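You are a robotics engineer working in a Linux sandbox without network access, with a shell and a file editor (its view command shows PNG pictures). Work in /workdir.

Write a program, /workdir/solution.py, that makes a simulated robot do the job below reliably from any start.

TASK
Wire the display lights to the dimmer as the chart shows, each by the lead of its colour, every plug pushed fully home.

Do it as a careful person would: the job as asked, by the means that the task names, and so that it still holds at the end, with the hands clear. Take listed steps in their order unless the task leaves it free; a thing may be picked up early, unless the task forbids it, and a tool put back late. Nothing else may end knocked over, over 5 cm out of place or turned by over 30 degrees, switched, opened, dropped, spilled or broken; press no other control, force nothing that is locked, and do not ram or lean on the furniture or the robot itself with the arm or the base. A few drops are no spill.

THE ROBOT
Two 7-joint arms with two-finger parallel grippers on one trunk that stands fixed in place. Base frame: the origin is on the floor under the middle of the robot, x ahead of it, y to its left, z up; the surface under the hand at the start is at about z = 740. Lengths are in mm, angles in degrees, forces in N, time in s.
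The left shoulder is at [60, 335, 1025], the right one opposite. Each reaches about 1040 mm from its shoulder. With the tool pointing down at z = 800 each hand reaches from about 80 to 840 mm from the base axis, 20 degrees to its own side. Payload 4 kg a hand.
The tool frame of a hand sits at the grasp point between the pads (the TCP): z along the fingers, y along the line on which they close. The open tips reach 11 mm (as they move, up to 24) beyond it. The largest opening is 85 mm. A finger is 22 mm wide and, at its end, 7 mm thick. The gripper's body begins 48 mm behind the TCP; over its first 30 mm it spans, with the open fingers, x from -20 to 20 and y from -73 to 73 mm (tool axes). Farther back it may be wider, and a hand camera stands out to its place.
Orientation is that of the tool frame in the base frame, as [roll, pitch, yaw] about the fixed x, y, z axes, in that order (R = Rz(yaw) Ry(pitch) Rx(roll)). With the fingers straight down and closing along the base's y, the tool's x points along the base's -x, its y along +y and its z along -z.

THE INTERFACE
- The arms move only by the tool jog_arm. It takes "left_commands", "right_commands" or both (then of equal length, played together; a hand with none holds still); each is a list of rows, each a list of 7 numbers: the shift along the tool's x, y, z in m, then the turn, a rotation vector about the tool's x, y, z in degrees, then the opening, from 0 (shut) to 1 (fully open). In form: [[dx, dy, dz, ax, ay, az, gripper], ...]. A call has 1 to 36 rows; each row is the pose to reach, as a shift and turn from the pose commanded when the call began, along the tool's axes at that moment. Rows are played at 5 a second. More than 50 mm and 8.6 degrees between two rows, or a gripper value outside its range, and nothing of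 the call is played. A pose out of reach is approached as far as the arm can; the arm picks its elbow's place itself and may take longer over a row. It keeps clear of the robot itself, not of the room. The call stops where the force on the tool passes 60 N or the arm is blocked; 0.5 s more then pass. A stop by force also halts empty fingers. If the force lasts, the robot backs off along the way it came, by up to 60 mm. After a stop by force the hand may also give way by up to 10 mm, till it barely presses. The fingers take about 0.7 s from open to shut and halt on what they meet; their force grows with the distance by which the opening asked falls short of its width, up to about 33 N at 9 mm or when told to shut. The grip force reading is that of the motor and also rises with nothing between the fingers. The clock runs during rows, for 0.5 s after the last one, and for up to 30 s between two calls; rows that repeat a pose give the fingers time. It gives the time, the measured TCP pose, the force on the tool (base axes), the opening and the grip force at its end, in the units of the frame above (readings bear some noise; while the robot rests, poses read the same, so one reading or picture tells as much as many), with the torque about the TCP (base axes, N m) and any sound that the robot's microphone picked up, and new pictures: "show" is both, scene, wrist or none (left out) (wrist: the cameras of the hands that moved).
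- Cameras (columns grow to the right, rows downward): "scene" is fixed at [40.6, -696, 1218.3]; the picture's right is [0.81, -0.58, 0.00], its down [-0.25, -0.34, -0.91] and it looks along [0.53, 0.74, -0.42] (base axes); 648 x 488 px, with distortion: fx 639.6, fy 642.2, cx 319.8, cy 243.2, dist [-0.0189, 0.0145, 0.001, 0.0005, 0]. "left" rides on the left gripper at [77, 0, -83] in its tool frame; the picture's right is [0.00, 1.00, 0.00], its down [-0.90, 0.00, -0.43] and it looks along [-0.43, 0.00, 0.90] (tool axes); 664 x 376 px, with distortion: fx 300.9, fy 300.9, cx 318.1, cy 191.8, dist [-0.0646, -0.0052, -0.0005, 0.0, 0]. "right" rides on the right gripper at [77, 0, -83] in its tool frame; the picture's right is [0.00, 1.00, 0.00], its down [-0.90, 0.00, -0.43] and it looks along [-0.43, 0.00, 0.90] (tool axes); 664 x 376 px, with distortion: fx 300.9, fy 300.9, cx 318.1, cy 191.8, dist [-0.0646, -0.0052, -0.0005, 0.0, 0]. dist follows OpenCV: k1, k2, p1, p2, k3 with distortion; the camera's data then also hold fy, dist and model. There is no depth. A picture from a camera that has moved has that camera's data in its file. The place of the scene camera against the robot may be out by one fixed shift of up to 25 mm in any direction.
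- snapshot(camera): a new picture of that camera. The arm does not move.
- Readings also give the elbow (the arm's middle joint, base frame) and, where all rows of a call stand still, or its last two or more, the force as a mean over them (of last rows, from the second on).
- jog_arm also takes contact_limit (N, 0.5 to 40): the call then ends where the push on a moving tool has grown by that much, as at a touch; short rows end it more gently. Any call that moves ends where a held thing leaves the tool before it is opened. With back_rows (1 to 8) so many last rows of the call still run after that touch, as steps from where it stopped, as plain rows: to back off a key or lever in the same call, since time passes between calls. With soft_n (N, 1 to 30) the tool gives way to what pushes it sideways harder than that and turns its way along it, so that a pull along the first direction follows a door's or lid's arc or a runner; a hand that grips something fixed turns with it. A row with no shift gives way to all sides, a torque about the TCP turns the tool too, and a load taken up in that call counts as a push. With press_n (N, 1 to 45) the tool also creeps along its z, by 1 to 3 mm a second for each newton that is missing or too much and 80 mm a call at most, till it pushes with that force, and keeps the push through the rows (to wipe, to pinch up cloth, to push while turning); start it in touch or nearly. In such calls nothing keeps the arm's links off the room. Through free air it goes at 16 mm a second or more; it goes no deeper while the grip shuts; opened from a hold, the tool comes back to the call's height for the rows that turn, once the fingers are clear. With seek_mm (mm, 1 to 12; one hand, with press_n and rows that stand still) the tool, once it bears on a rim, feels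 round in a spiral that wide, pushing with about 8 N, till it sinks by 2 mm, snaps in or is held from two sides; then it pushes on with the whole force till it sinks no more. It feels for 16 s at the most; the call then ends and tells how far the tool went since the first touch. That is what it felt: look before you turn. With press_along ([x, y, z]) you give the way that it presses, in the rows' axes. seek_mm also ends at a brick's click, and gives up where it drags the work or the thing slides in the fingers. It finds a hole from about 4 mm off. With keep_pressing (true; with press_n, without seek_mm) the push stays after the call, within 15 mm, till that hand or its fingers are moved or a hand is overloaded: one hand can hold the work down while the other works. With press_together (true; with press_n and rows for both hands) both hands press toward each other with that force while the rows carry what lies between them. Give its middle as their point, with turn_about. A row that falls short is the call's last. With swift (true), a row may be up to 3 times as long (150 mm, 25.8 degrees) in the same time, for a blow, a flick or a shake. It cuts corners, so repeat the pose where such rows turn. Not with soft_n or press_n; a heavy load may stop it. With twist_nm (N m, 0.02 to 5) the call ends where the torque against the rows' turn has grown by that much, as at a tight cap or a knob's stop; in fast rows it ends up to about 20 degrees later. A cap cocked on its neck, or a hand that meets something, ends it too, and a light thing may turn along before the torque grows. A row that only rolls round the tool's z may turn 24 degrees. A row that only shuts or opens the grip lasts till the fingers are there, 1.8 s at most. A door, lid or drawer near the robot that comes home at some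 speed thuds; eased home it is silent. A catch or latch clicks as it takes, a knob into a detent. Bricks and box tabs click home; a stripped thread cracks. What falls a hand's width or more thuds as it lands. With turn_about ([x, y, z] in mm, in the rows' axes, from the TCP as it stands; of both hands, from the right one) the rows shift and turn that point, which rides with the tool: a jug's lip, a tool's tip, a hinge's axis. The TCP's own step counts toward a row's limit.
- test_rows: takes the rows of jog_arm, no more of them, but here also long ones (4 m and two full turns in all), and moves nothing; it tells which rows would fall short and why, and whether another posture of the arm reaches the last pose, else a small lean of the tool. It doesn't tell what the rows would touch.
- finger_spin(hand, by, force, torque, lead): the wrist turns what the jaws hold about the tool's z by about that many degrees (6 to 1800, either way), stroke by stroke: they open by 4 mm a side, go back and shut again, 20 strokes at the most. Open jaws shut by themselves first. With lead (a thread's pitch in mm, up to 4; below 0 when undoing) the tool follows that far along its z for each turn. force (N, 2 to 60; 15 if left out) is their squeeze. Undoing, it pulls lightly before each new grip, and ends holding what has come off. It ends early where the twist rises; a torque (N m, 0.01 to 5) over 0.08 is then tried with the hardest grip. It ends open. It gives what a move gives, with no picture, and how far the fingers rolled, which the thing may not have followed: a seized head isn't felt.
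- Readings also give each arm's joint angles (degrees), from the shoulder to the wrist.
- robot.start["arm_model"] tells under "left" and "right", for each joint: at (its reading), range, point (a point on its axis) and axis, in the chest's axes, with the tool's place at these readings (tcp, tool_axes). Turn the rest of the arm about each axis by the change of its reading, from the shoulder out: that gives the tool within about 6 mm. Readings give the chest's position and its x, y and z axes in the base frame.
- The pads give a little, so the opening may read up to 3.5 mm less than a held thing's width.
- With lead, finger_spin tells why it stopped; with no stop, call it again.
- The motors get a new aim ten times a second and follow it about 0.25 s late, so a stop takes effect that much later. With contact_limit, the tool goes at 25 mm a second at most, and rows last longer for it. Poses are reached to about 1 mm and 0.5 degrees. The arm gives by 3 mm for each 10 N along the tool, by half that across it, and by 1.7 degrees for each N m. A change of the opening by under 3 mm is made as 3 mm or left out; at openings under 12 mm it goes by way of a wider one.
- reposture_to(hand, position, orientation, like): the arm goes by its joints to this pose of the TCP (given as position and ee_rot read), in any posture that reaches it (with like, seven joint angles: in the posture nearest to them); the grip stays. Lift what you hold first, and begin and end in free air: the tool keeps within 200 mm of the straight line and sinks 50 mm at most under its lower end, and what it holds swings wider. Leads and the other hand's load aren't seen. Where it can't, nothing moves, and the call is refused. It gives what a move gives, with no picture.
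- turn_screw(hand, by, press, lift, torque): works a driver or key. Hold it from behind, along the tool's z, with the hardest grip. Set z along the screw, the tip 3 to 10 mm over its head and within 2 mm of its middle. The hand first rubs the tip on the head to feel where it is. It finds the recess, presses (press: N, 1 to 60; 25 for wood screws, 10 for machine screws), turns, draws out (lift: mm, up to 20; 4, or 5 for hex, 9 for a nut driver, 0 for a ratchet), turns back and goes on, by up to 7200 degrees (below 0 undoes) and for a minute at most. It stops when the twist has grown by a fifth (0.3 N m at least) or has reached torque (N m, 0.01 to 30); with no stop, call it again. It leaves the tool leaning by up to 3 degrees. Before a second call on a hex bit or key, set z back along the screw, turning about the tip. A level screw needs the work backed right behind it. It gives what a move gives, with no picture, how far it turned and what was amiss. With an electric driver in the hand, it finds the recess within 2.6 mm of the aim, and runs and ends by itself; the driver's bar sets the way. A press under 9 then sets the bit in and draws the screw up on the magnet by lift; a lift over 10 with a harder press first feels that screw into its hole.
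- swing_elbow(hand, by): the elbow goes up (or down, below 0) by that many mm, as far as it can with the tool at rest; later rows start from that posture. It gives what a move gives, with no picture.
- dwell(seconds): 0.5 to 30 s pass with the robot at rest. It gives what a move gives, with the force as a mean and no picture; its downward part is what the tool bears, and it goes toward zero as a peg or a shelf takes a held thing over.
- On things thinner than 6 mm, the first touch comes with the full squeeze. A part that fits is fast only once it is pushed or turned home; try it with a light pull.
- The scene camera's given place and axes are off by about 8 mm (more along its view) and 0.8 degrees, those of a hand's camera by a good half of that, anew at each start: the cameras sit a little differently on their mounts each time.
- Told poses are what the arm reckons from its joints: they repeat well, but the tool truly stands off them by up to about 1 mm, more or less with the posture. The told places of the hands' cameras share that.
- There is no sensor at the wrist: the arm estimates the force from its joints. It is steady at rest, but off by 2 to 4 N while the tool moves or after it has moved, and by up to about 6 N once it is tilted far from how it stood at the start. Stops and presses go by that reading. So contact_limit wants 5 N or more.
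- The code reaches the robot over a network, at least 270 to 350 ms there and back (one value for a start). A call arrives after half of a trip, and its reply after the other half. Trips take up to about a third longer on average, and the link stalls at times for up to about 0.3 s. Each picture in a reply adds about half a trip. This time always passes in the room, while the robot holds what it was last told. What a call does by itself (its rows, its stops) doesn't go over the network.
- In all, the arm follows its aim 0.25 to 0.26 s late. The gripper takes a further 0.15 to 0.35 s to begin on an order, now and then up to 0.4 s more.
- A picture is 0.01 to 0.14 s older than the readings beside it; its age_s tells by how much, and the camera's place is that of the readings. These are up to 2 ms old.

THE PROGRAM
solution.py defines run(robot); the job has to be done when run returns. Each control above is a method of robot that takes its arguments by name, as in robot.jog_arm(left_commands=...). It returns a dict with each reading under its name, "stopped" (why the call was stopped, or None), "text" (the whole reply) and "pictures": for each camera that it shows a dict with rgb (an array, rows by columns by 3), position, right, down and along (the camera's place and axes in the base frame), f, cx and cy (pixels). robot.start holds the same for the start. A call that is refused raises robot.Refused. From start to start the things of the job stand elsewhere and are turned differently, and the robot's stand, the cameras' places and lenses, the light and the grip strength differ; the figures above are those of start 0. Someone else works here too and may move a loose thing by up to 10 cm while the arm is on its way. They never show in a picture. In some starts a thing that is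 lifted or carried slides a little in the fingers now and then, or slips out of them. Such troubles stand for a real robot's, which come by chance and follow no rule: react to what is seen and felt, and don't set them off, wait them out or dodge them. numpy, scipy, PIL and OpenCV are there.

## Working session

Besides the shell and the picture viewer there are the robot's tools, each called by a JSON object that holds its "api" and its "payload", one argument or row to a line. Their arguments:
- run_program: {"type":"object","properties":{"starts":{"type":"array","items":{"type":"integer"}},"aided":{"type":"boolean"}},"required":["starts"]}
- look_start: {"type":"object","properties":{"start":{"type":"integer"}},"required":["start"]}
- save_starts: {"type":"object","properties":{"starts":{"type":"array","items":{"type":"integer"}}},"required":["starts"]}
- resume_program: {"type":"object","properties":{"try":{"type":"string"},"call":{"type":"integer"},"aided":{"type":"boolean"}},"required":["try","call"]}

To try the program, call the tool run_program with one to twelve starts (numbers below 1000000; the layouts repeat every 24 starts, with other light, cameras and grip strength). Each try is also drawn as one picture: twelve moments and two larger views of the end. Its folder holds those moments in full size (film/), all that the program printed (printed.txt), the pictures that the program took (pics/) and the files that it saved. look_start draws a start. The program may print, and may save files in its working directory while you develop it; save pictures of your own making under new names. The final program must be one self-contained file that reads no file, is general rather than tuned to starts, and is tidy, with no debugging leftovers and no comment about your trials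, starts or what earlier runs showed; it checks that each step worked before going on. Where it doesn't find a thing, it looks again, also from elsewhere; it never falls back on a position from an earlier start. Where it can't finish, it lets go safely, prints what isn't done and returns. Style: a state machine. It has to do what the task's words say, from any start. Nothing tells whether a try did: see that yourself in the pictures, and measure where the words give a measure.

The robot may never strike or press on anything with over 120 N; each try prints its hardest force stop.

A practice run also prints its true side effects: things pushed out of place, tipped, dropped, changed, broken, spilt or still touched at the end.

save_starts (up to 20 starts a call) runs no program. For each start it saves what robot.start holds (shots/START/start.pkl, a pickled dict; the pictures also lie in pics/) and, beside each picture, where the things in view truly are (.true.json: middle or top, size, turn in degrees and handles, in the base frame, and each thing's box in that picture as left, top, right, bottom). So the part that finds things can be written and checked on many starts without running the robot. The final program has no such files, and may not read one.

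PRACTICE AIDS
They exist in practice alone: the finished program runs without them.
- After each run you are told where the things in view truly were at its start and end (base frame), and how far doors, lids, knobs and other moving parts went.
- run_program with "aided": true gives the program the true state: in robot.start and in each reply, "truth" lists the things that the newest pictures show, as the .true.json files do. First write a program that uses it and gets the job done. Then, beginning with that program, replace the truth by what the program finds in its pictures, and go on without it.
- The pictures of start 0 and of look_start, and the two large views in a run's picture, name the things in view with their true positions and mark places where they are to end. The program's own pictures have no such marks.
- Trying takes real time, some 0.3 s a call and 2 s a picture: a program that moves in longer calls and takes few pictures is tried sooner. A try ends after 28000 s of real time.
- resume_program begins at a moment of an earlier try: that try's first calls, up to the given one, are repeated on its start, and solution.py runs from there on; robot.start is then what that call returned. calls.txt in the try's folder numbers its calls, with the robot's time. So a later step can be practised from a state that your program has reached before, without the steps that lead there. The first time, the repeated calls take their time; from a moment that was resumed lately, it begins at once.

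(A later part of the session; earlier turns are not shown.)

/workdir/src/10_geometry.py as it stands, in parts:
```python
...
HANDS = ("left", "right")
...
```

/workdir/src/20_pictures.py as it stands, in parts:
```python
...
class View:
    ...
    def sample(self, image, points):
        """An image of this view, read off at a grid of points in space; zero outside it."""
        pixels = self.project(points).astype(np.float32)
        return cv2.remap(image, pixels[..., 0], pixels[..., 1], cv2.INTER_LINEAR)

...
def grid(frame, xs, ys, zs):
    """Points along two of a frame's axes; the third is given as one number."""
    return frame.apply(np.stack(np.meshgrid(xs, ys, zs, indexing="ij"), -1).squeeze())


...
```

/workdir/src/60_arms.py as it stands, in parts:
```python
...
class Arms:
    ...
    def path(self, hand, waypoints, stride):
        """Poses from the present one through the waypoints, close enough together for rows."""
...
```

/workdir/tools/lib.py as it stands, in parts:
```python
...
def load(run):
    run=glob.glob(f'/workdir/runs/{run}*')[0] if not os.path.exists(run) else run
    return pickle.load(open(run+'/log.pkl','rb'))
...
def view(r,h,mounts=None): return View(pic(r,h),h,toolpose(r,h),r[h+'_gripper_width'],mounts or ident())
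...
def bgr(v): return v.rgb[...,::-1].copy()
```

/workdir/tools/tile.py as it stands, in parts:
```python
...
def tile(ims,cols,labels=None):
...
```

View /workdir/view/a.png

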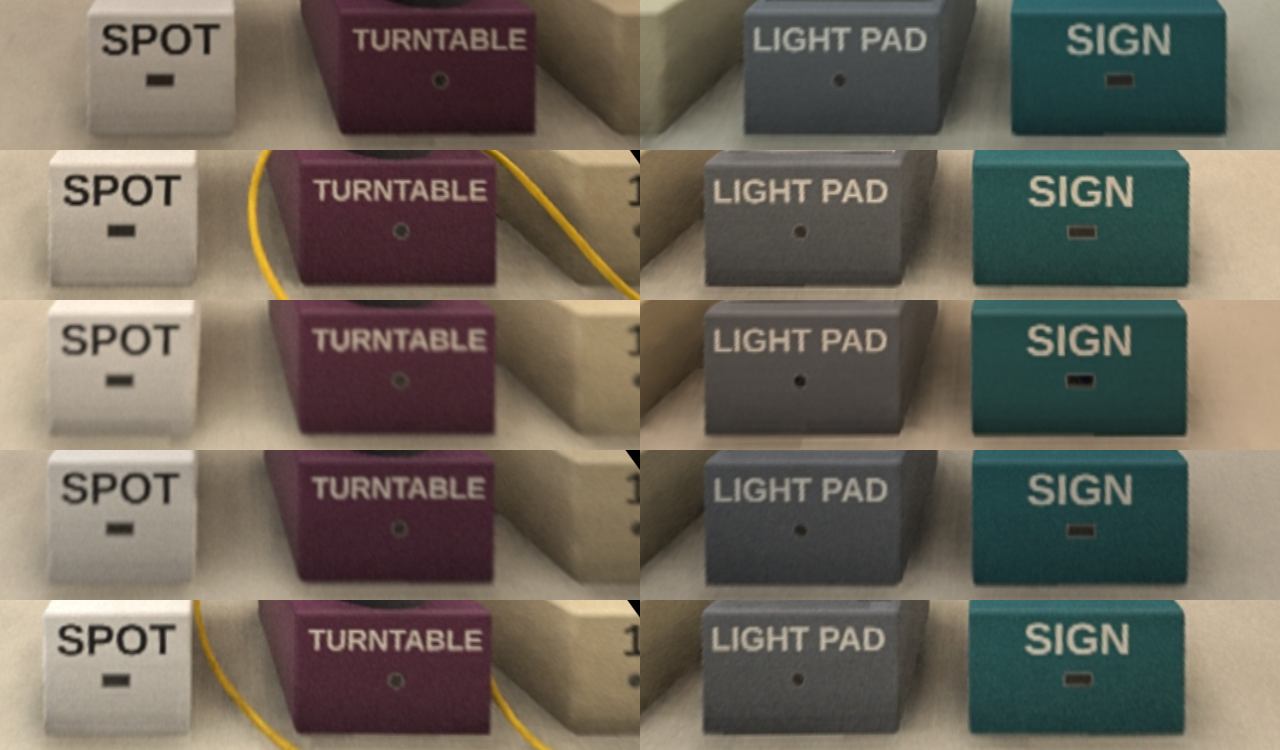

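```bash
cd /workdir && ls -la . src dev tools runs && cat src/*.py
```

```text
.:
total 64
drwxr-xr-x 10 agent agent  4096 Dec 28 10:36 .
drwxr-xr-x 22 root  root   4096 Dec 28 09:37 ..
drwxr-xr-x  2 agent agent  4096 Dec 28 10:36 dev
drwxr-xr-x  2 agent agent  4096 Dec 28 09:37 pics
drwxr-xr-x 14 agent agent  4096 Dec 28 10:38 runs
drwxr-xr-x 26 agent agent  4096 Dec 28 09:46 shots
-rw-r--r--  1 agent agent 19702 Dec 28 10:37 solution.py
drwxr-xr-x  2 agent agent  4096 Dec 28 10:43 src
drwxr-xr-x  3 agent agent  4096 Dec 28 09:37 start0
drwxr-xr-x  2 agent agent  4096 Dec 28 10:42 tools
drwxr-xr-x  2 agent agent  4096 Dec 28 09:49 view

dev:
total 44
drwxr-xr-x  2 agent agent 4096 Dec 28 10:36 .
drwxr-xr-x 10 agent agent 4096 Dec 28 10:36 ..
-rw-r--r--  1 agent agent 4275 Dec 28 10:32 base.py
-rw-r--r--  1 agent agent  732 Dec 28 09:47 ex1.py
-rw-r--r--  1 agent agent 1000 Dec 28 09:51 ex2.py
-rw-r--r--  1 agent agent  840 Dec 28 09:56 ex3.py
-rw-r--r--  1 agent agent  319 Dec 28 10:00 ex4.py
-rw-r--r--  1 agent agent 1384 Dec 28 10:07 ex5.py
-rw-r--r--  1 agent agent 1524 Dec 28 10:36 ex6.py
-rw-r--r--  1 agent agent 1152 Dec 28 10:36 recorder.py

runs:
total 56
drwxr-xr-x 14 agent agent 4096 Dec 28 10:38 .
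drwxr-xr-x 10 agent agent 4096 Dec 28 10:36 ..
drwxr-xr-x  3 agent agent 4096 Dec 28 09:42 002_start1
drwxr-xr-x  4 agent agent 4096 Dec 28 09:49 004_start0
drwxr-xr-x  4 agent agent 4096 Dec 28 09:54 005_start0
drwxr-xr-x  4 agent agent 4096 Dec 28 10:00 006_start0
drwxr-xr-x  4 agent agent 4096 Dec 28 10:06 007_start0
drwxr-xr-x  4 agent agent 4096 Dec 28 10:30 008_start0
drwxr-xr-x  4 agent agent 4096 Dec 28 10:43 009_start15
drwxr-xr-x  4 agent agent 4096 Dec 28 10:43 009_start18
drwxr-xr-x  4 agent agent 4096 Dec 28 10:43 009_start20
drwxr-xr-x  4 agent agent 4096 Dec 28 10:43 009_start21
drwxr-xr-x  4 agent agent 4096 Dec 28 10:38 009_start3
drwxr-xr-x  4 agent agent 4096 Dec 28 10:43 009_start8

src:
total 36
drwxr-xr-x  2 agent agent 4096 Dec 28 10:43 .
drwxr-xr-x 10 agent agent 4096 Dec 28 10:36 ..
-rw-r--r--  1 agent agent 4379 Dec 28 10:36 10_geometry.py
-rw-r--r--  1 agent agent 4179 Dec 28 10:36 20_pictures.py
-rw-r--r--  1 agent agent 7049 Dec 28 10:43 30_row.py
-rw-r--r--  1 agent agent 3894 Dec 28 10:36 60_arms.py

tools:
total 32
drwxr-xr-x  2 agent agent 4096 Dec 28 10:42 .
drwxr-xr-x 10 agent agent 4096 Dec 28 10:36 ..
-rw-r--r--  1 agent agent 2588 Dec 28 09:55 cal0.py
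-rw-r--r--  1 agent agent  912 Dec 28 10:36 lib.py
-rw-r--r--  1 agent agent  384 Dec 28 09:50 rect.py
-rw-r--r--  1 agent agent  674 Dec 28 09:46 sheet.py
-rw-r--r--  1 agent agent 1336 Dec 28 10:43 t_cal.py
-rw-r--r--  1 agent agent  640 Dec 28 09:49 tile.py
import itertools
from dataclasses import dataclass, field, replace

import cv2
import numpy as np
from scipy import ndimage
from scipy.optimize import least_squares, linear_sum_assignment
from scipy.spatial.transform import Rotation

# ---------------------------------------------------------------------------
# Geometry. Lengths are in mm, angles in degrees, forces in N.
# ---------------------------------------------------------------------------

HANDS = ("left", "right")
SIDE = {"left": 1.0, "right": -1.0}
OTHER = {"left": "right", "right": "left"}
UP = np.array([0.0, 0.0, 1.0])
TABLE = 740.0
FULL_OPENING = 85.0
SHOULDER = np.array([60.0, 335.0, 1025.0])
WRIST_BEHIND_TCP = 309.0
REACH = (270.0, 715.0)              # from shoulder to wrist, well short of the arm's ends
CAMERA_AT = np.array([77.0, 0.0, -83.0])


def turn(axis, angle):
    return Rotation.from_euler(axis, angle, degrees=True).as_matrix()


def wrap(angle):
    return (angle + 180.0) % 360.0 - 180.0


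def heading(yaw):
    return turn("z", yaw)[:, 0]


def box(x, y, z):
    """The eight corners of a box, given its three ranges."""
    return np.array(list(itertools.product(x, y, z)), float)


@dataclass(frozen=True)
class Pose:
    p: np.ndarray
    R: np.ndarray

    def __matmul__(self, other):
        return Pose(self.apply(other.p), self.R @ other.R)

    def apply(self, points):
        return np.asarray(points, float) @ self.R.T + self.p

    def local(self, points):
        return (np.asarray(points, float) - self.p) @ self.R

    def inverse(self):
        return Pose(-self.p @ self.R, self.R.T)

    def shifted(self, by):
        return Pose(self.p + by, self.R)

    def at_height(self, z):
        return self.shifted(UP * (z - self.p[2]))

    def nudged(self, step):
        """This pose after a shift and a turn, both in its own axes."""
        return self @ Pose(np.array(step[:3], float), Rotation.from_rotvec(step[3:], degrees=True).as_matrix())

    def step_to(self, other):
        change = self.inverse() @ other
        return np.r_[change.p, Rotation.from_matrix(change.R).as_rotvec(degrees=True)]

    @property
    def yaw(self):
        return float(np.degrees(np.arctan2(self.R[1, 0], self.R[0, 0])))


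def level_pose(position, yaw):
    return Pose(np.array(position, float), turn("z", yaw))


def tool_axes(yaw, lean=0.0, roll=0.0):
    """Fingers down and the camera behind, facing along yaw; lean swings the tips ahead."""
    return turn("z", yaw) @ turn("x", roll) @ turn("y", -lean) @ np.diag([-1.0, 1.0, -1.0])


def tool_yaw(pose):
    """The way that a tool faces, as in tool_axes."""
    return float(np.degrees(np.arctan2(-pose.R[0, 1], pose.R[1, 1])))


def camera_over(position, yaw, lean):
    """The tool's pose that puts its camera at this position."""
    axes = tool_axes(yaw, lean)
    return Pose(np.array(position, float) - axes @ CAMERA_AT, axes)


def shoulder_to_wrist(hand, pose):
    return pose.apply([0.0, 0.0, -WRIST_BEHIND_TCP]) - SHOULDER * [1.0, SIDE[hand], 1.0]


def in_reach(hand, *poses):
    return all(REACH[0] <= np.linalg.norm(shoulder_to_wrist(hand, pose)) <= REACH[1] for pose in poses)


def within_reach(hand, pose):
    """The nearest pose at the same height that the arm reaches with ease."""
    arm = shoulder_to_wrist(hand, pose)
    flat = np.hypot(arm[0], arm[1])
    least, most = np.sqrt(np.maximum(np.square(REACH) - arm[2] ** 2, 1.0))
    return pose.shifted(arm * [1.0, 1.0, 0.0] * (np.clip(flat, least + 1.0, most - 1.0) / flat - 1.0))


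def tip_reach(opening):
    """How far the finger tips stand beyond the TCP; they swing on links 57 mm long."""
    return float(np.sqrt(57.1 ** 2 - (opening / 2 - 5.5) ** 2) - 32.7)


def finger_parts(opening):
    """The convex parts of both fingers, as corner points in the tool's axes."""
    pad, tip = opening / 2, tip_reach(opening)
    knuckle = box((-14, 14), (pad + 8, pad + 32), (tip - 58, tip - 47))
    parts = [box((-11, 11), (pad, pad + 7), (tip - 38, tip)),
             box((-8, 8), (pad + 7, pad + 14), (tip - 47, tip - 11)),
             np.r_[box((-14, 14), (pad + 2, pad + 16), (tip - 47, tip - 38)), knuckle],
             np.r_[box((-20, 20), (pad + 1, pad + 14), (tip - 56, tip - 45)), knuckle,
                   box((-20, 20), (6, 62 + opening / 8), (-85, -65))]]
    return [part * [1, side, 1] for side in (1, -1) for part in parts]


# ---------------------------------------------------------------------------
# Pictures
# ---------------------------------------------------------------------------

class View:
    """One picture of a hand's camera, with the place from which it was taken."""

    def __init__(self, picture, hand, tool, opening, mounts):
        self.rgb = np.asarray(picture["rgb"])
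        self.hand, self.tool, self.opening, self.mounts = hand, tool, opening, mounts
        axes = np.array([picture["right"], picture["down"], picture["along"]], float).T
        self.told = Pose(np.array(picture["position"], float), Rotation.from_matrix(axes).as_matrix())
        self.focal = np.array([picture["f"], picture.get("fy", picture["f"])], float)
        self.centre = np.array([picture["cx"], picture["cy"]], float)
        self.distortion = np.array(picture.get("dist", np.zeros(5)), float)
        self.cache = {}

    @property
    def pose(self):
        """The camera's place, corrected by what is known of its mount."""
        return self.told @ self.mounts[self.hand]

    def project(self, points, pose=None):
        local = (pose or self.pose).local(points)
        depth = np.maximum(local[..., 2], 1e-3)
        x, y = np.clip(local[..., 0] / depth, -1.5, 1.5), np.clip(local[..., 1] / depth, -1.0, 1.0)
        k1, k2, p1, p2, k3 = self.distortion
        r2 = x * x + y * y
        gain = 1 + r2 * (k1 + r2 * (k2 + r2 * k3))
        bent = np.stack([x * gain + 2 * p1 * x * y + p2 * (r2 + 2 * x * x),
                         y * gain + p1 * (r2 + 2 * y * y) + 2 * p2 * x * y], -1)
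        return bent * self.focal + self.centre

    def on_plane(self, pixels, origin, normal):
        """Where the rays through these pixels meet a plane."""
        pixels = np.asarray(pixels, float)
        matrix = np.array([[self.focal[0], 0, self.centre[0]], [0, self.focal[1], self.centre[1]], [0, 0, 1]])
        flat = cv2.undistortPoints(pixels.reshape(-1, 1, 2), matrix, self.distortion).reshape(-1, 2)
        pose = self.pose
        rays = np.c_[flat, np.ones(len(flat))] @ pose.R.T
        points = pose.p + rays * (((origin - pose.p) @ normal) / (rays @ normal))[:, None]
        return points.reshape(pixels.shape[:-1] + (3,))

    def sample(self, image, points):
        """An image of this view, read off at a grid of points in space; zero outside it."""
        pixels = self.project(points).astype(np.float32)
        return cv2.remap(image, pixels[..., 0], pixels[..., 1], cv2.INTER_LINEAR)

    def covered_by(self, parts, margin=0):
        """The pixels that these convex parts cover."""
        mask = np.zeros(self.rgb.shape[:2], np.uint8)
        for part in parts:
            cv2.fillConvexPoly(mask, cv2.convexHull(np.round(self.project(part)).astype(np.int32)), 1)
        return cv2.dilate(mask, disc(margin)) > 0

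    def unhidden(self, margin):
        """One where the picture shows the room, zero at its rim and on the fingers."""
        mask = ~self.covered_by([self.tool.apply(part) for part in finger_parts(self.opening)], margin)
        mask[:2] = mask[-2:] = mask[:, :2] = mask[:, -2:] = False
        return mask.astype(np.float32)

    @property
    def balanced(self):
        """The picture, scaled so that the pale table top reads one in each channel."""
        if "balanced" not in self.cache:
            image = cv2.GaussianBlur(self.rgb.astype(np.float32), (0, 0), 0.6)
            pixels = image[:220:3, ::3].reshape(-1, 3)
            light = pixels.sum(1)
            low, high = np.percentile(light, [60, 92])
            self.cache["balanced"] = image / np.median(pixels[(light >= low) & (light <= high)], 0)
        return self.cache["balanced"]

    @property
    def grey(self):
        return self.balanced.mean(2)


def disc(radius):
    return cv2.getStructuringElement(cv2.MORPH_ELLIPSE, (2 * int(radius) + 1,) * 2)


def grid(frame, xs, ys, zs):
    """Points along two of a frame's axes; the third is given as one number."""
    return frame.apply(np.stack(np.meshgrid(xs, ys, zs, indexing="ij"), -1).squeeze())


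def peak_offset(before, at, after):
    return 0.5 * (before - after) / min(before - 2 * at + after, -1e-9)


# ---------------------------------------------------------------------------
# The row of boxes and its sockets. The row's frame stands on the table in the
# plane of the boxes' fronts: x into the boxes, y along them, z up.
# ---------------------------------------------------------------------------

SOCKET_HEIGHT = 30.0


def box_feet(view):
    """Points at which, going away from the robot, the pale table gives way to something large and dark."""
    xs, ys = np.arange(250.0, 1000.0, 1.0), np.arange(-800.0, 800.0, 2.0)
    points = grid(level_pose([0.0, 0.0, TABLE], 0.0), xs, ys, 0.0)
    grey, seen = view.sample(view.grey, points), view.sample(view.unhidden(16), points) > 0.99
    dark = cv2.morphologyEx(((grey < 0.55) & seen).astype(np.uint8), cv2.MORPH_OPEN, np.ones((21, 13), np.uint8))
    pale = ndimage.uniform_filter1d(((grey > 0.62) & seen).astype(float), 24, axis=0)
    step = np.gradient(ndimage.gaussian_filter(grey, 1.0), axis=0)
    feet = [[xs[i - 4 + np.argmin(step[i - 4:i + 16, j])], ys[j], TABLE]
            for i, j in np.argwhere(np.diff(dark.astype(int), axis=0) > 0)
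            if 20 <= i < len(xs) - 20 and pale[i - 20, j] > 0.4]
    return np.array(feet).reshape(-1, 3)


def find_row(views):
    """The nearest line along which dark boxes stand, and how far they extend along it."""
    feet = np.concatenate([box_feet(view) for view in views])
    lines = [np.abs(feet @ heading(yaw) - depth) < 6 for yaw in np.arange(-30.0, 30.1, 1.0)
             for depth in np.unique(np.round(feet @ heading(yaw) / 4) * 4)]
    lines = [line for line in lines if line.sum() >= 60]
    if not lines:
        return None
    nearest = np.median(feet[min(lines, key=lambda line: np.median(feet[line, 0])), 0])
    feet = feet[max((line for line in lines if np.median(feet[line, 0]) < nearest + 60), key=np.sum)]
    slope, depth = np.polyfit(feet[:, 1], feet[:, 0], 1)
    row = level_pose([depth, 0.0, TABLE], -np.degrees(np.arctan(slope)))
    return row, np.percentile(row.local(feet)[:, 1], [1, 99])


def socket_kernels(kind, pitch):
    """Four filters, one for each side of a socket's mouth, that answer to dark within and pale without."""
    y, z = np.meshgrid(*[np.arange(-round(10 / pitch), round(10 / pitch) + 1) * pitch] * 2, indexing="ij")
    if kind == "round":
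        outside, sideways = np.hypot(y, z) - 3.1, np.abs(y) > np.abs(z)
    else:
        outside, sideways = np.maximum(np.abs(y) - 6.5, np.abs(z) - 2.8), np.abs(y) - 6.5 > np.abs(z) - 2.8
    kernels = []
    for side in (sideways & (y > 0), sideways & (y < 0), ~sideways & (z > 0), ~sideways & (z < 0)):
        kernel = side * outside * np.exp(-0.5 * (outside / 0.7) ** 2)
        kernels.append((kernel / np.where(kernel > 0, kernel[kernel > 0].sum(), -kernel[kernel < 0].sum())))
    return [kernel.astype(np.float32) for kernel in kernels], ((outside > 2.2) & (outside < 3.5)).astype(np.float32)


def find_sockets(view, row):
    """The sockets in one view of the row's front, each as its kind and its pixel."""
    pitch = 0.4
    ys = row.local(view.pose.p)[1] + np.arange(-260.0, 260.0, pitch)
    zs = SOCKET_HEIGHT + np.arange(-16.0, 16.0, pitch)
    points = grid(row, 0.0, ys, zs)
    image = np.log(view.sample(view.grey, points) + 0.05)
    usable = cv2.erode(view.sample(view.unhidden(10), points), np.ones((41, 31), np.uint8), borderValue=0) > 0.99
    sight = points - view.pose.p
    usable &= (sight @ row.R[:, 0] > 0.45 * np.linalg.norm(sight, axis=-1)) & (np.abs(zs - SOCKET_HEIGHT) < 5)
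    found = []
    for kind in ("round", "flat"):
        kernels, ring = socket_kernels(kind, pitch)
        sides = np.array([cv2.filter2D(image, -1, kernel) for kernel in kernels])
        mean = cv2.filter2D(image, -1, ring / ring.sum())
        unrest = np.sqrt(np.maximum(cv2.filter2D(image * image, -1, ring / ring.sum()) - mean * mean, 0))
        score, weakest = sides.mean(0), sides.min(0)
        peaks = usable & (score == ndimage.maximum_filter(score, 21))
        for i, j in np.argwhere(peaks & (weakest > 0.35 * score) & (score > 0.05) & (score > 1.2 * unrest)):
            point = row.apply([0.0, ys[i] + pitch * peak_offset(*score[i - 1:i + 2, j]),
                               zs[j] + pitch * peak_offset(*score[i, j - 1:j + 2])])
            found.append((score[i, j], kind, point))
    kept = []
    for _, kind, point in sorted(found, key=lambda entry: -entry[0]):
        if all(np.linalg.norm(point - other) > 15 for _, other in kept):
            kept.append((kind, point))
    return [(kind, view.project(point)) for kind, point in kept]


@dataclass
class Socket:
    kind: str
    along: float                    # its place along the row
    sightings: list
    name: str = ""


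def group_sightings(row, views):
    """The sockets that these views show, from left to right, each with all its sightings."""
    sockets = []
    for view in views:
        feet = row.local(box_feet(view))[:, 0]
        feet = feet[np.abs(feet) < 20]
        front = row.shifted(row.R[:, 0] * (np.median(feet) if len(feet) > 15 else 0.0))
        for kind, pixel in find_sockets(view, front):
            along = row.local(view.on_plane(pixel, front.p, front.R[:, 0]))[1]
            same = [socket for socket in sockets if socket.kind == kind and abs(socket.along - along) < 14]
            if not same:
                sockets.append(Socket(kind, along, []))
            (same or sockets)[-1].sightings.append((view, pixel))
    return sorted(sockets, key=lambda socket: -socket.along)


def adjust(row, sockets, mounts):
    """Fits the row, its sockets and the mounts of both cameras to all sightings; returns their misses in pixels."""
    def unpack(values):
        fitted = {hand: mounts[hand].nudged(values[6 * k:6 * k + 6]) for k, hand in enumerate(HANDS)}
        return fitted, row.nudged([values[12], 0.0, 0.0, 0.0, 0.0, values[13]]), values[14], values[15:]

    def misses(values):
        fitted, frame, height, places = unpack(values)
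        return np.array([view.project(frame.apply([0.0, along, height]), view.told @ fitted[view.hand]) - pixel
                         for socket, along in zip(sockets, places) for view, pixel in socket.sightings])

    def residuals(values):
        fitted, origin = unpack(values)[0], level_pose(np.zeros(3), 0.0)
        priors = [origin.step_to(fitted[hand]) / [15, 15, 20, 2, 2, 2] for hand in HANDS]
        return np.concatenate([misses(values).ravel(), *priors, [values[14] - SOCKET_HEIGHT]])

    start = np.r_[np.zeros(14), SOCKET_HEIGHT, [socket.along for socket in sockets]]
    best = least_squares(residuals, least_squares(residuals, start, loss="soft_l1").x, loss="cauchy", f_scale=0.6).x
    errors = iter(np.linalg.norm(misses(best), axis=1))
    fitted, frame, height, places = unpack(best)
    mounts.update(fitted)
    for socket, along in zip(sockets, places):
        socket.along = along
        socket.sightings = [sighting for sighting in socket.sightings if next(errors) < 1.5]
    return frame.shifted(UP * (height - SOCKET_HEIGHT))


# ---------------------------------------------------------------------------
# The arms
# ---------------------------------------------------------------------------

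class Arms:
    """Moves the hands by poses in the base frame and keeps the newest readings."""

    def __init__(self, robot):
        self.robot, self.reply = robot, robot.start
        self.openings = {hand: min(self.width(hand), FULL_OPENING) for hand in HANDS}
        self.mounts = {hand: level_pose(np.zeros(3), 0.0) for hand in HANDS}
        self.views, self.heard = {}, ""

    def pose(self, hand):
        axes = Rotation.from_euler("xyz", self.reply[hand + "_ee_rot"], degrees=True).as_matrix()
        return Pose(np.array(self.reply[hand + "_position"], float), axes)

    def width(self, hand):
        return float(self.reply[hand + "_gripper_width"])

    def force(self, hand):
        return np.array(self.reply[hand + "_force"], float)

    def joints(self, hand):
        return np.array(self.reply[hand + "_joint angles"], float)

    def take(self, reply):
        self.reply = reply
        self.heard += " " + str(reply.get("heard") or "")
        for hand, picture in (reply.get("pictures") or {}).items():
            if hand in HANDS:
                self.views[hand] = View(picture, hand, self.pose(hand), self.width(hand), self.mounts)

    def rows(self, hand, poses):
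        start = self.pose(hand)
        steps = [start.step_to(pose) for pose in poses]
        return [[*map(float, step[:3] / 1000), *map(float, step[3:]), self.openings[hand] / FULL_OPENING]
                for step in steps]

    def path(self, hand, waypoints, stride):
        """Poses from the present one through the waypoints, close enough together for rows."""
        poses, here = [], self.pose(hand)
        for waypoint in waypoints:
            swing = wrap(tool_yaw(waypoint)) - self.facing(hand, here)
            rest = Rotation.from_matrix(here.R.T @ turn("z", -swing) @ waypoint.R).as_rotvec()
            angle = abs(swing) + np.degrees(np.linalg.norm(rest))
            count = int(max(np.linalg.norm(waypoint.p - here.p) / stride, angle / 7.5)) + 1
            poses += [Pose(here.p + (waypoint.p - here.p) * share,
                           turn("z", swing * share) @ here.R @ Rotation.from_rotvec(rest * share).as_matrix())
                      for share in np.arange(1, count + 1) / count]
            here = waypoint
        return poses

    def facing(self, hand, pose):
        return tool_yaw(pose)

    def move(self, stride=42.0, look=False, limit=None, rest=1, **waypoints):
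        """Takes one or both hands through their waypoints; tells whether nothing stopped them."""
        paths = {hand: self.path(hand, poses, stride) for hand, poses in waypoints.items()}
        length = max(map(len, paths.values())) + rest
        paths = {hand: poses + poses[-1:] * (length - len(poses)) for hand, poses in paths.items()}
        for first in range(0, length, 20):
            orders = {hand + "_commands": self.rows(hand, poses[first:first + 20]) for hand, poses in paths.items()}
            if limit:
                orders["contact_limit"] = limit
            if look and first + 20 >= length:
                orders["show"] = "wrist"
            self.take(self.robot.jog_arm(**orders))
            if self.reply["stopped"]:
                return False
        return True

    def turn_wrist_over(self, hand):
        """Takes the wrist's other posture, in which its last joint has room to turn both ways."""
        like = self.joints(hand)
        if like[5] > 0:
            like[4:] = like[4] - np.copysign(180.0, like[4]), -like[5], like[6] - np.copysign(180.0, like[6])
            self.take(self.robot.reposture_to(hand=hand, position=self.reply[hand + "_position"],
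                                              orientation=self.reply[hand + "_ee_rot"], like=like.tolist()))
```

```bash
cd /workdir && cat dev/recorder.py dev/ex6.py tools/lib.py tools/t_cal.py tools/tile.py
```

```text
# ---- development only: records every call and reply ----
import pickle as _pk, time as _tm
class _Recorder:
    def __init__(s, robot):
        s._r = robot; s.Refused = robot.Refused; s.log = []; s.notes=[]; s.n=0
        s.start = robot.start; s._keep('start', {}, robot.start)
    def _keep(s, name, kw, reply):
        r = dict(reply); pics = {}
        for c, p in (r.get('pictures') or {}).items():
            p = dict(p); p['png'] = cv2.imencode('.png', np.asarray(p.pop('rgb')), [cv2.IMWRITE_PNG_COMPRESSION,1])[1]; pics[c] = p
        r['pictures'] = pics; r['_call'] = (name, kw); r['_n']=s.n; s.log.append(r)
    def __getattr__(s, name):
        def call(**kw):
            s.n+=1
            try: reply = getattr(s._r, name)(**kw)
            except s.Refused as e:
                s.notes.append((len(s.log)-1,'REFUSED %s %s'%(name,e))); raise
            s._keep(name, kw, reply); return reply
        return call
    def note(s,*a): s.notes.append((len(s.log)-1,' '.join(str(v) for v in a)))
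    def save(s):
        _pk.dump(s.log, open('log.pkl', 'wb'))
        open('notes.txt','w').write(''.join('%d %s\n'%n for n in s.notes))

def run(robot):
    robot=_Recorder(robot)
    try:
        arms=Arms(robot)
        arms.move(**{h:[Pose(np.array([400.,SIDE[h]*300,1060]),tool_axes(-8*SIDE[h]))] for h in HANDS})
        for h in HANDS: arms.turn_wrist_over(h)
        arms.move(look=True,**{h:[camera_over([360,SIDE[h]*190,1150],0,12)] for h in HANDS})
        row,span=find_row(list(arms.views.values()))
        mid=span.mean(); print(row.p.round(),row.yaw,span)
        def front(h,y,yaw,lean,dist,drop):
            aim=row.apply([0,y,SOCKET_HEIGHT]); d=turn('z',row.yaw+yaw)@[np.cos(np.radians(drop)),0,-np.sin(np.radians(drop))]
            return within_reach(h,camera_over(aim-d*dist,row.yaw+yaw,lean))
        for h in HANDS:
            o=OTHER[h]; s=SIDE[h]
            park=Pose(np.array([300.,SIDE[o]*400,1020]),tool_axes(0))
            arms.move(**{o:[park]})
            c=mid+70
            for a in [(c+s*280,0,25,215,42),(c+s*150,0,25,215,42),(c+s*90,-s*35,20,215,46),(c+s*90,s*35,20,215,46),(c+s*60,0,5,215,55),(c,0,25,215,42),(c+s*120,0,25,300,40)]:
                p=front(h,*a); arms.move(look=True,**{h:[p]})
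                robot.note(h,a,p.p.round(),np.round(p.step_to(arms.pose(h)),1),arms.joints(h),arms.reply['stopped'])
            arms.move(look=True,**{h:[within_reach(h,camera_over(row.apply([-80,c+s*30,390]),row.yaw,28))]})
            robot.note(h,arms.joints(h))
        arms.move(look=True,**{h:[within_reach(h,camera_over(row.apply([-205,c+SIDE[h]*175,350]),row.yaw,-5))] for h in HANDS})
    finally: robot.save()
import glob, pickle, json, sys, os
sys.path.insert(0,'/workdir/tools')
from tile import tile
exec(''.join(open(f).read() for f in sorted(glob.glob('/workdir/src/*.py'))))
np.set_printoptions(suppress=True,precision=2,linewidth=200)
def ident(): return {h:level_pose(np.zeros(3),0) for h in HANDS}
def load(run):
    run=glob.glob(f'/workdir/runs/{run}*')[0] if not os.path.exists(run) else run
    return pickle.load(open(run+'/log.pkl','rb'))
def pic(r,c):
    p=dict(r['pictures'][c])
    if 'rgb' not in p: p['rgb']=cv2.imdecode(p['png'],1)
    return p
def toolpose(r,h): return Pose(np.array(r[h+'_position'],float),Rotation.from_euler('xyz',r[h+'_ee_rot'],degrees=True).as_matrix())
def view(r,h,mounts=None): return View(pic(r,h),h,toolpose(r,h),r[h+'_gripper_width'],mounts or ident())
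def shot(s): return pickle.load(open(f'/workdir/shots/{s}/start.pkl','rb'))
def bgr(v): return v.rgb[...,::-1].copy()
from lib import *
import time
ims=[]
for run in sys.argv[1:]:
    L=load(run); m=ident(); t=time.time()
    row,span=find_row([view(L[4],h,m) for h in HANDS])
    V=[view(L[k],'left',m) for k in range(6,13)]+[view(L[k],'right',m) for k in range(15,22)]
    o=level_pose([0,0,0],0)
    for h in HANDS:
        S=[s for s in group_sightings(row,[v for v in V if v.hand==h]) if len(s.sightings)>1]
        r=adjust(row,S,m); print(run,h,r.p,round(r.yaw,2),[(s.kind[0],round(float(r.apply([0,s.along,0])[1]),1),len(s.sightings)) for s in S],o.step_to(m[h]))
    row=r;S=group_sightings(row,V); row=adjust(row,S,m)
    print('  ',row.p,round(row.yaw,2),[(s.kind[0],round(float(s.along),1),len(s.sightings)) for s in S],[o.step_to(m[h]) for h in HANDS],round(time.time()-t,1))
    e=[np.linalg.norm(v.project(row.apply([0,s.along,30]))-p) for s in S for v,p in s.sightings]; print('   res',np.percentile(e,[50,90,100]))
    pickle.dump((row,m,[(s.kind,s.along) for s in S]),open(glob.glob(f'/workdir/runs/{run}*')[0]+'/cal.pkl','wb'))
    c=np.median([s.along for s in S])
    strip=[]
    for v,sg in ((V[0],1),(V[7],-1)):
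        P=grid(row,0,c+sg*240+np.arange(160,-160,-.5),np.arange(70,-5,-.5)); im=np.ascontiguousarray(v.sample(v.rgb,P).transpose(1,0,2)[...,::-1]); strip.append(im)
    ims+=strip
cv2.imwrite('view/a.png',tile(ims,2))
import sys, numpy as np, cv2
def tile(ims,cols,labels=None):
    H=max(i.shape[0] for i in ims);W=max(i.shape[1] for i in ims)
    rows=(len(ims)+cols-1)//cols
    out=np.zeros((rows*H,cols*W,3),np.uint8)
    for k,i in enumerate(ims):
        i=i.copy()
        if i.ndim==2: i=cv2.cvtColor(i,cv2.COLOR_GRAY2BGR)
        if labels: cv2.putText(i,str(labels[k]),(3,16),0,0.55,(0,0,255),2)
        out[k//cols*H:k//cols*H+i.shape[0],k%cols*W:k%cols*W+i.shape[1]]=i
    return out
if __name__=='__main__':
    fs=sys.argv[3:]
    cv2.imwrite(sys.argv[1],tile([cv2.imread(f) for f in fs],int(sys.argv[2]),[f.split('/')[-1][:-4] for f in fs]))
```

```bash
cd /workdir && cat > /tmp/a.py <<'E'
import sys; sys.path.insert(0,'/workdir/tools')
from lib import *
ims=[]
for run in ['009_start8','009_start15','009_start21']:
    L=load(run)
    for h in HANDS: ims.append(bgr(view(L[23],h)))
cv2.imwrite('view/a.png',tile(ims,2))
E
python /tmp/a.py; ls shots/0 shots/0/pics; python -c "
import json
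d=json.load(open('/workdir/shots/8/pics/000_scene.true.json')) if __import__('os').path.exists('/workdir/shots/8/pics/000_scene.true.json') else None
print(d)"
```

```text
shots/0:
pics
start.pkl

shots/0/pics:
000_left.json
000_left.png
000_left.true.json
000_right.json
000_right.png
000_right.true.json
000_scene.json
000_scene.png
000_scene.true.json
{'time_s': 0.0, 'things': [{'name': 'red lead', 'centre': [377.0, 200.0, 743.0], 'corners': [[367.0, 77.0, 746.0], [425.0, 294.0, 742.0], [390.0, 303.0, 742.0], [317.0, 92.0, 746.0]], 'top_z': 746.0, 'box': [178, 221, 218, 316]}, {'name': 'red plug', 'centre': [311.0, 71.0, 746.0], 'size': [12.0, 12.0, 46.0], 'yaw': 163.0, 'tilt': 90, 'foot_top_z': [740.0, 752.0], 'box': [177, 316, 187, 341]}, {'name': 'red plug', 'centre': [361.0, 56.0, 746.0], 'size': [12.0, 12.0, 46.0], 'yaw': 163.0, 'tilt': 90, 'foot_top_z': [740.0, 752.0], 'box': [213, 311, 223, 336]}, {'name': 'blue lead', 'centre': [469.0, -63.0, 746.0], 'corners': [[447.0, -160.0, 745.0], [487.0, -163.0, 746.0], [489.0, 50.0, 746.0], [439.0, 61.0, 746.0]], 'top_z': 750.0, 'box': [265, 297, 371, 415]}, {'name': 'blue plug', 'centre': [443.0, 82.0, 746.0], 'size': [16.0, 12.0, 46.0], 'yaw': -13.0, 'tilt': 90, 'foot_top_z': [740.0, 752.0], 'box': [257, 284, 270, 306]}, {'name': 'blue plug', 'centre': [494.0, 71.0, 746.0], 'size': [16.0, 12.0, 46.0], 'yaw': -13.0, 'tilt': 90, 'foot_top_z': [740.0, 752.0], 'box': [289, 278, 303, 300]}, {'name': 'yellow lead', 'centre': [504.0, 289.0, 743.0], 'corners': [[514.0, 165.0, 746.0], [538.0, 386.0, 742.0], [497.0, 394.0, 742.0], [463.0, 172.0, 746.0]], 'top_z': 746.0, 'box': [222, 179, 283, 255]}, {'name': 'yellow plug', 'centre': [460.0, 151.0, 746.0], 'size': [16.0, 12.0, 46.0], 'yaw': 173.0, 'tilt': 90, 'foot_top_z': [740.0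, 752.0], 'box': [249, 255, 263, 274]}, {'name': 'yellow plug', 'centre': [512.0, 144.0, 746.0], 'size': [16.0, 12.0, 46.0], 'yaw': 173.0, 'tilt': 90, 'foot_top_z': [740.0, 752.0], 'box': [280, 247, 294, 267]}, {'name': 'black lead', 'centre': [482.0, -133.0, 743.0], 'corners': [[514.0, -232.0, 742.0], [548.0, -217.0, 742.0], [449.0, -14.0, 746.0], [403.0, -38.0, 746.0]], 'top_z': 746.0, 'box': [270, 334, 433, 439]}, {'name': 'black plug', 'centre': [393.0, -19.0, 746.0], 'size': [12.0, 12.0, 46.0], 'yaw': 28.0, 'tilt': 90, 'foot_top_z': [740.0, 752.0], 'box': [244, 342, 272, 360]}, {'name': 'black plug', 'centre': [439.0, 5.0, 746.0], 'size': [12.0, 12.0, 46.0], 'yaw': 28.0, 'tilt': 90, 'foot_top_z': [740.0, 752.0], 'box': [268, 320, 295, 337]}, {'name': 'wiring chart', 'centre': [831.0, 73.0, 873.0], 'size': [420.0, 193.0, 265.0], 'yaw': -84.0, 'tilt': 0, 'foot_top_z': [740.0, 1005.0], 'box': [368, 34, 643, 325]}]}
```

View /workdir/view/a.png

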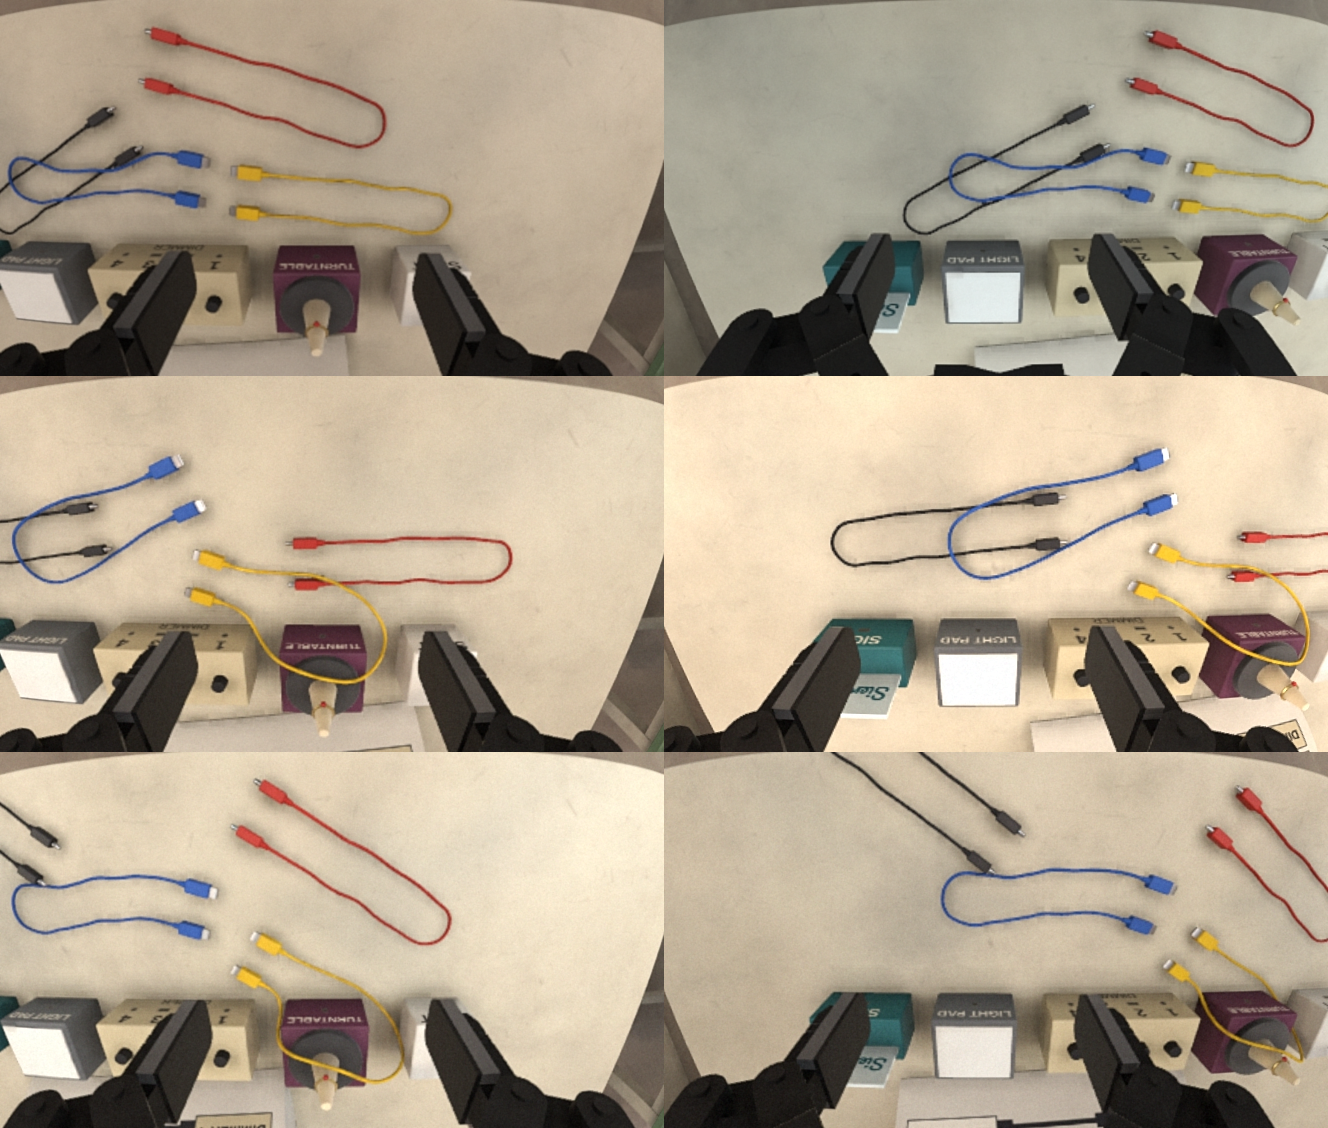

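```bash
cd /workdir && cat > /tmp/a.py <<'E'
import sys; sys.path.insert(0,'/workdir/tools')
from lib import *
ims=[]
for run,yc in [('009_start8',50),('009_start15',50),('009_start18',0),('009_start20',-100),('009_start21',-100)]:
    L=load(run); row,m,S=pickle.load(open(f'/workdir/runs/{run}/cal.pkl','rb'))
    for dy,k,h in [(320,6,'left'),(180,7,'left'),(60,10,'left'),(20,11,'left'),(-20,20,'right'),(-60,19,'right'),(-180,16,'right'),(-320,15,'right')]:
        v=view(L[k],h,m)
        P=grid(row,0,yc+dy+np.arange(16,-16,-.2),np.arange(46,14,-.2)); im=v.sample(v.rgb,P).transpose(1,0,2)[...,::-1].astype(float)
        ims.append(np.clip(im*170/np.percentile(im,90),0,255).astype(np.uint8))
cv2.imwrite('view/a.png',tile(ims,8))
E
python /tmp/a.py
```

```text
(no output)
```

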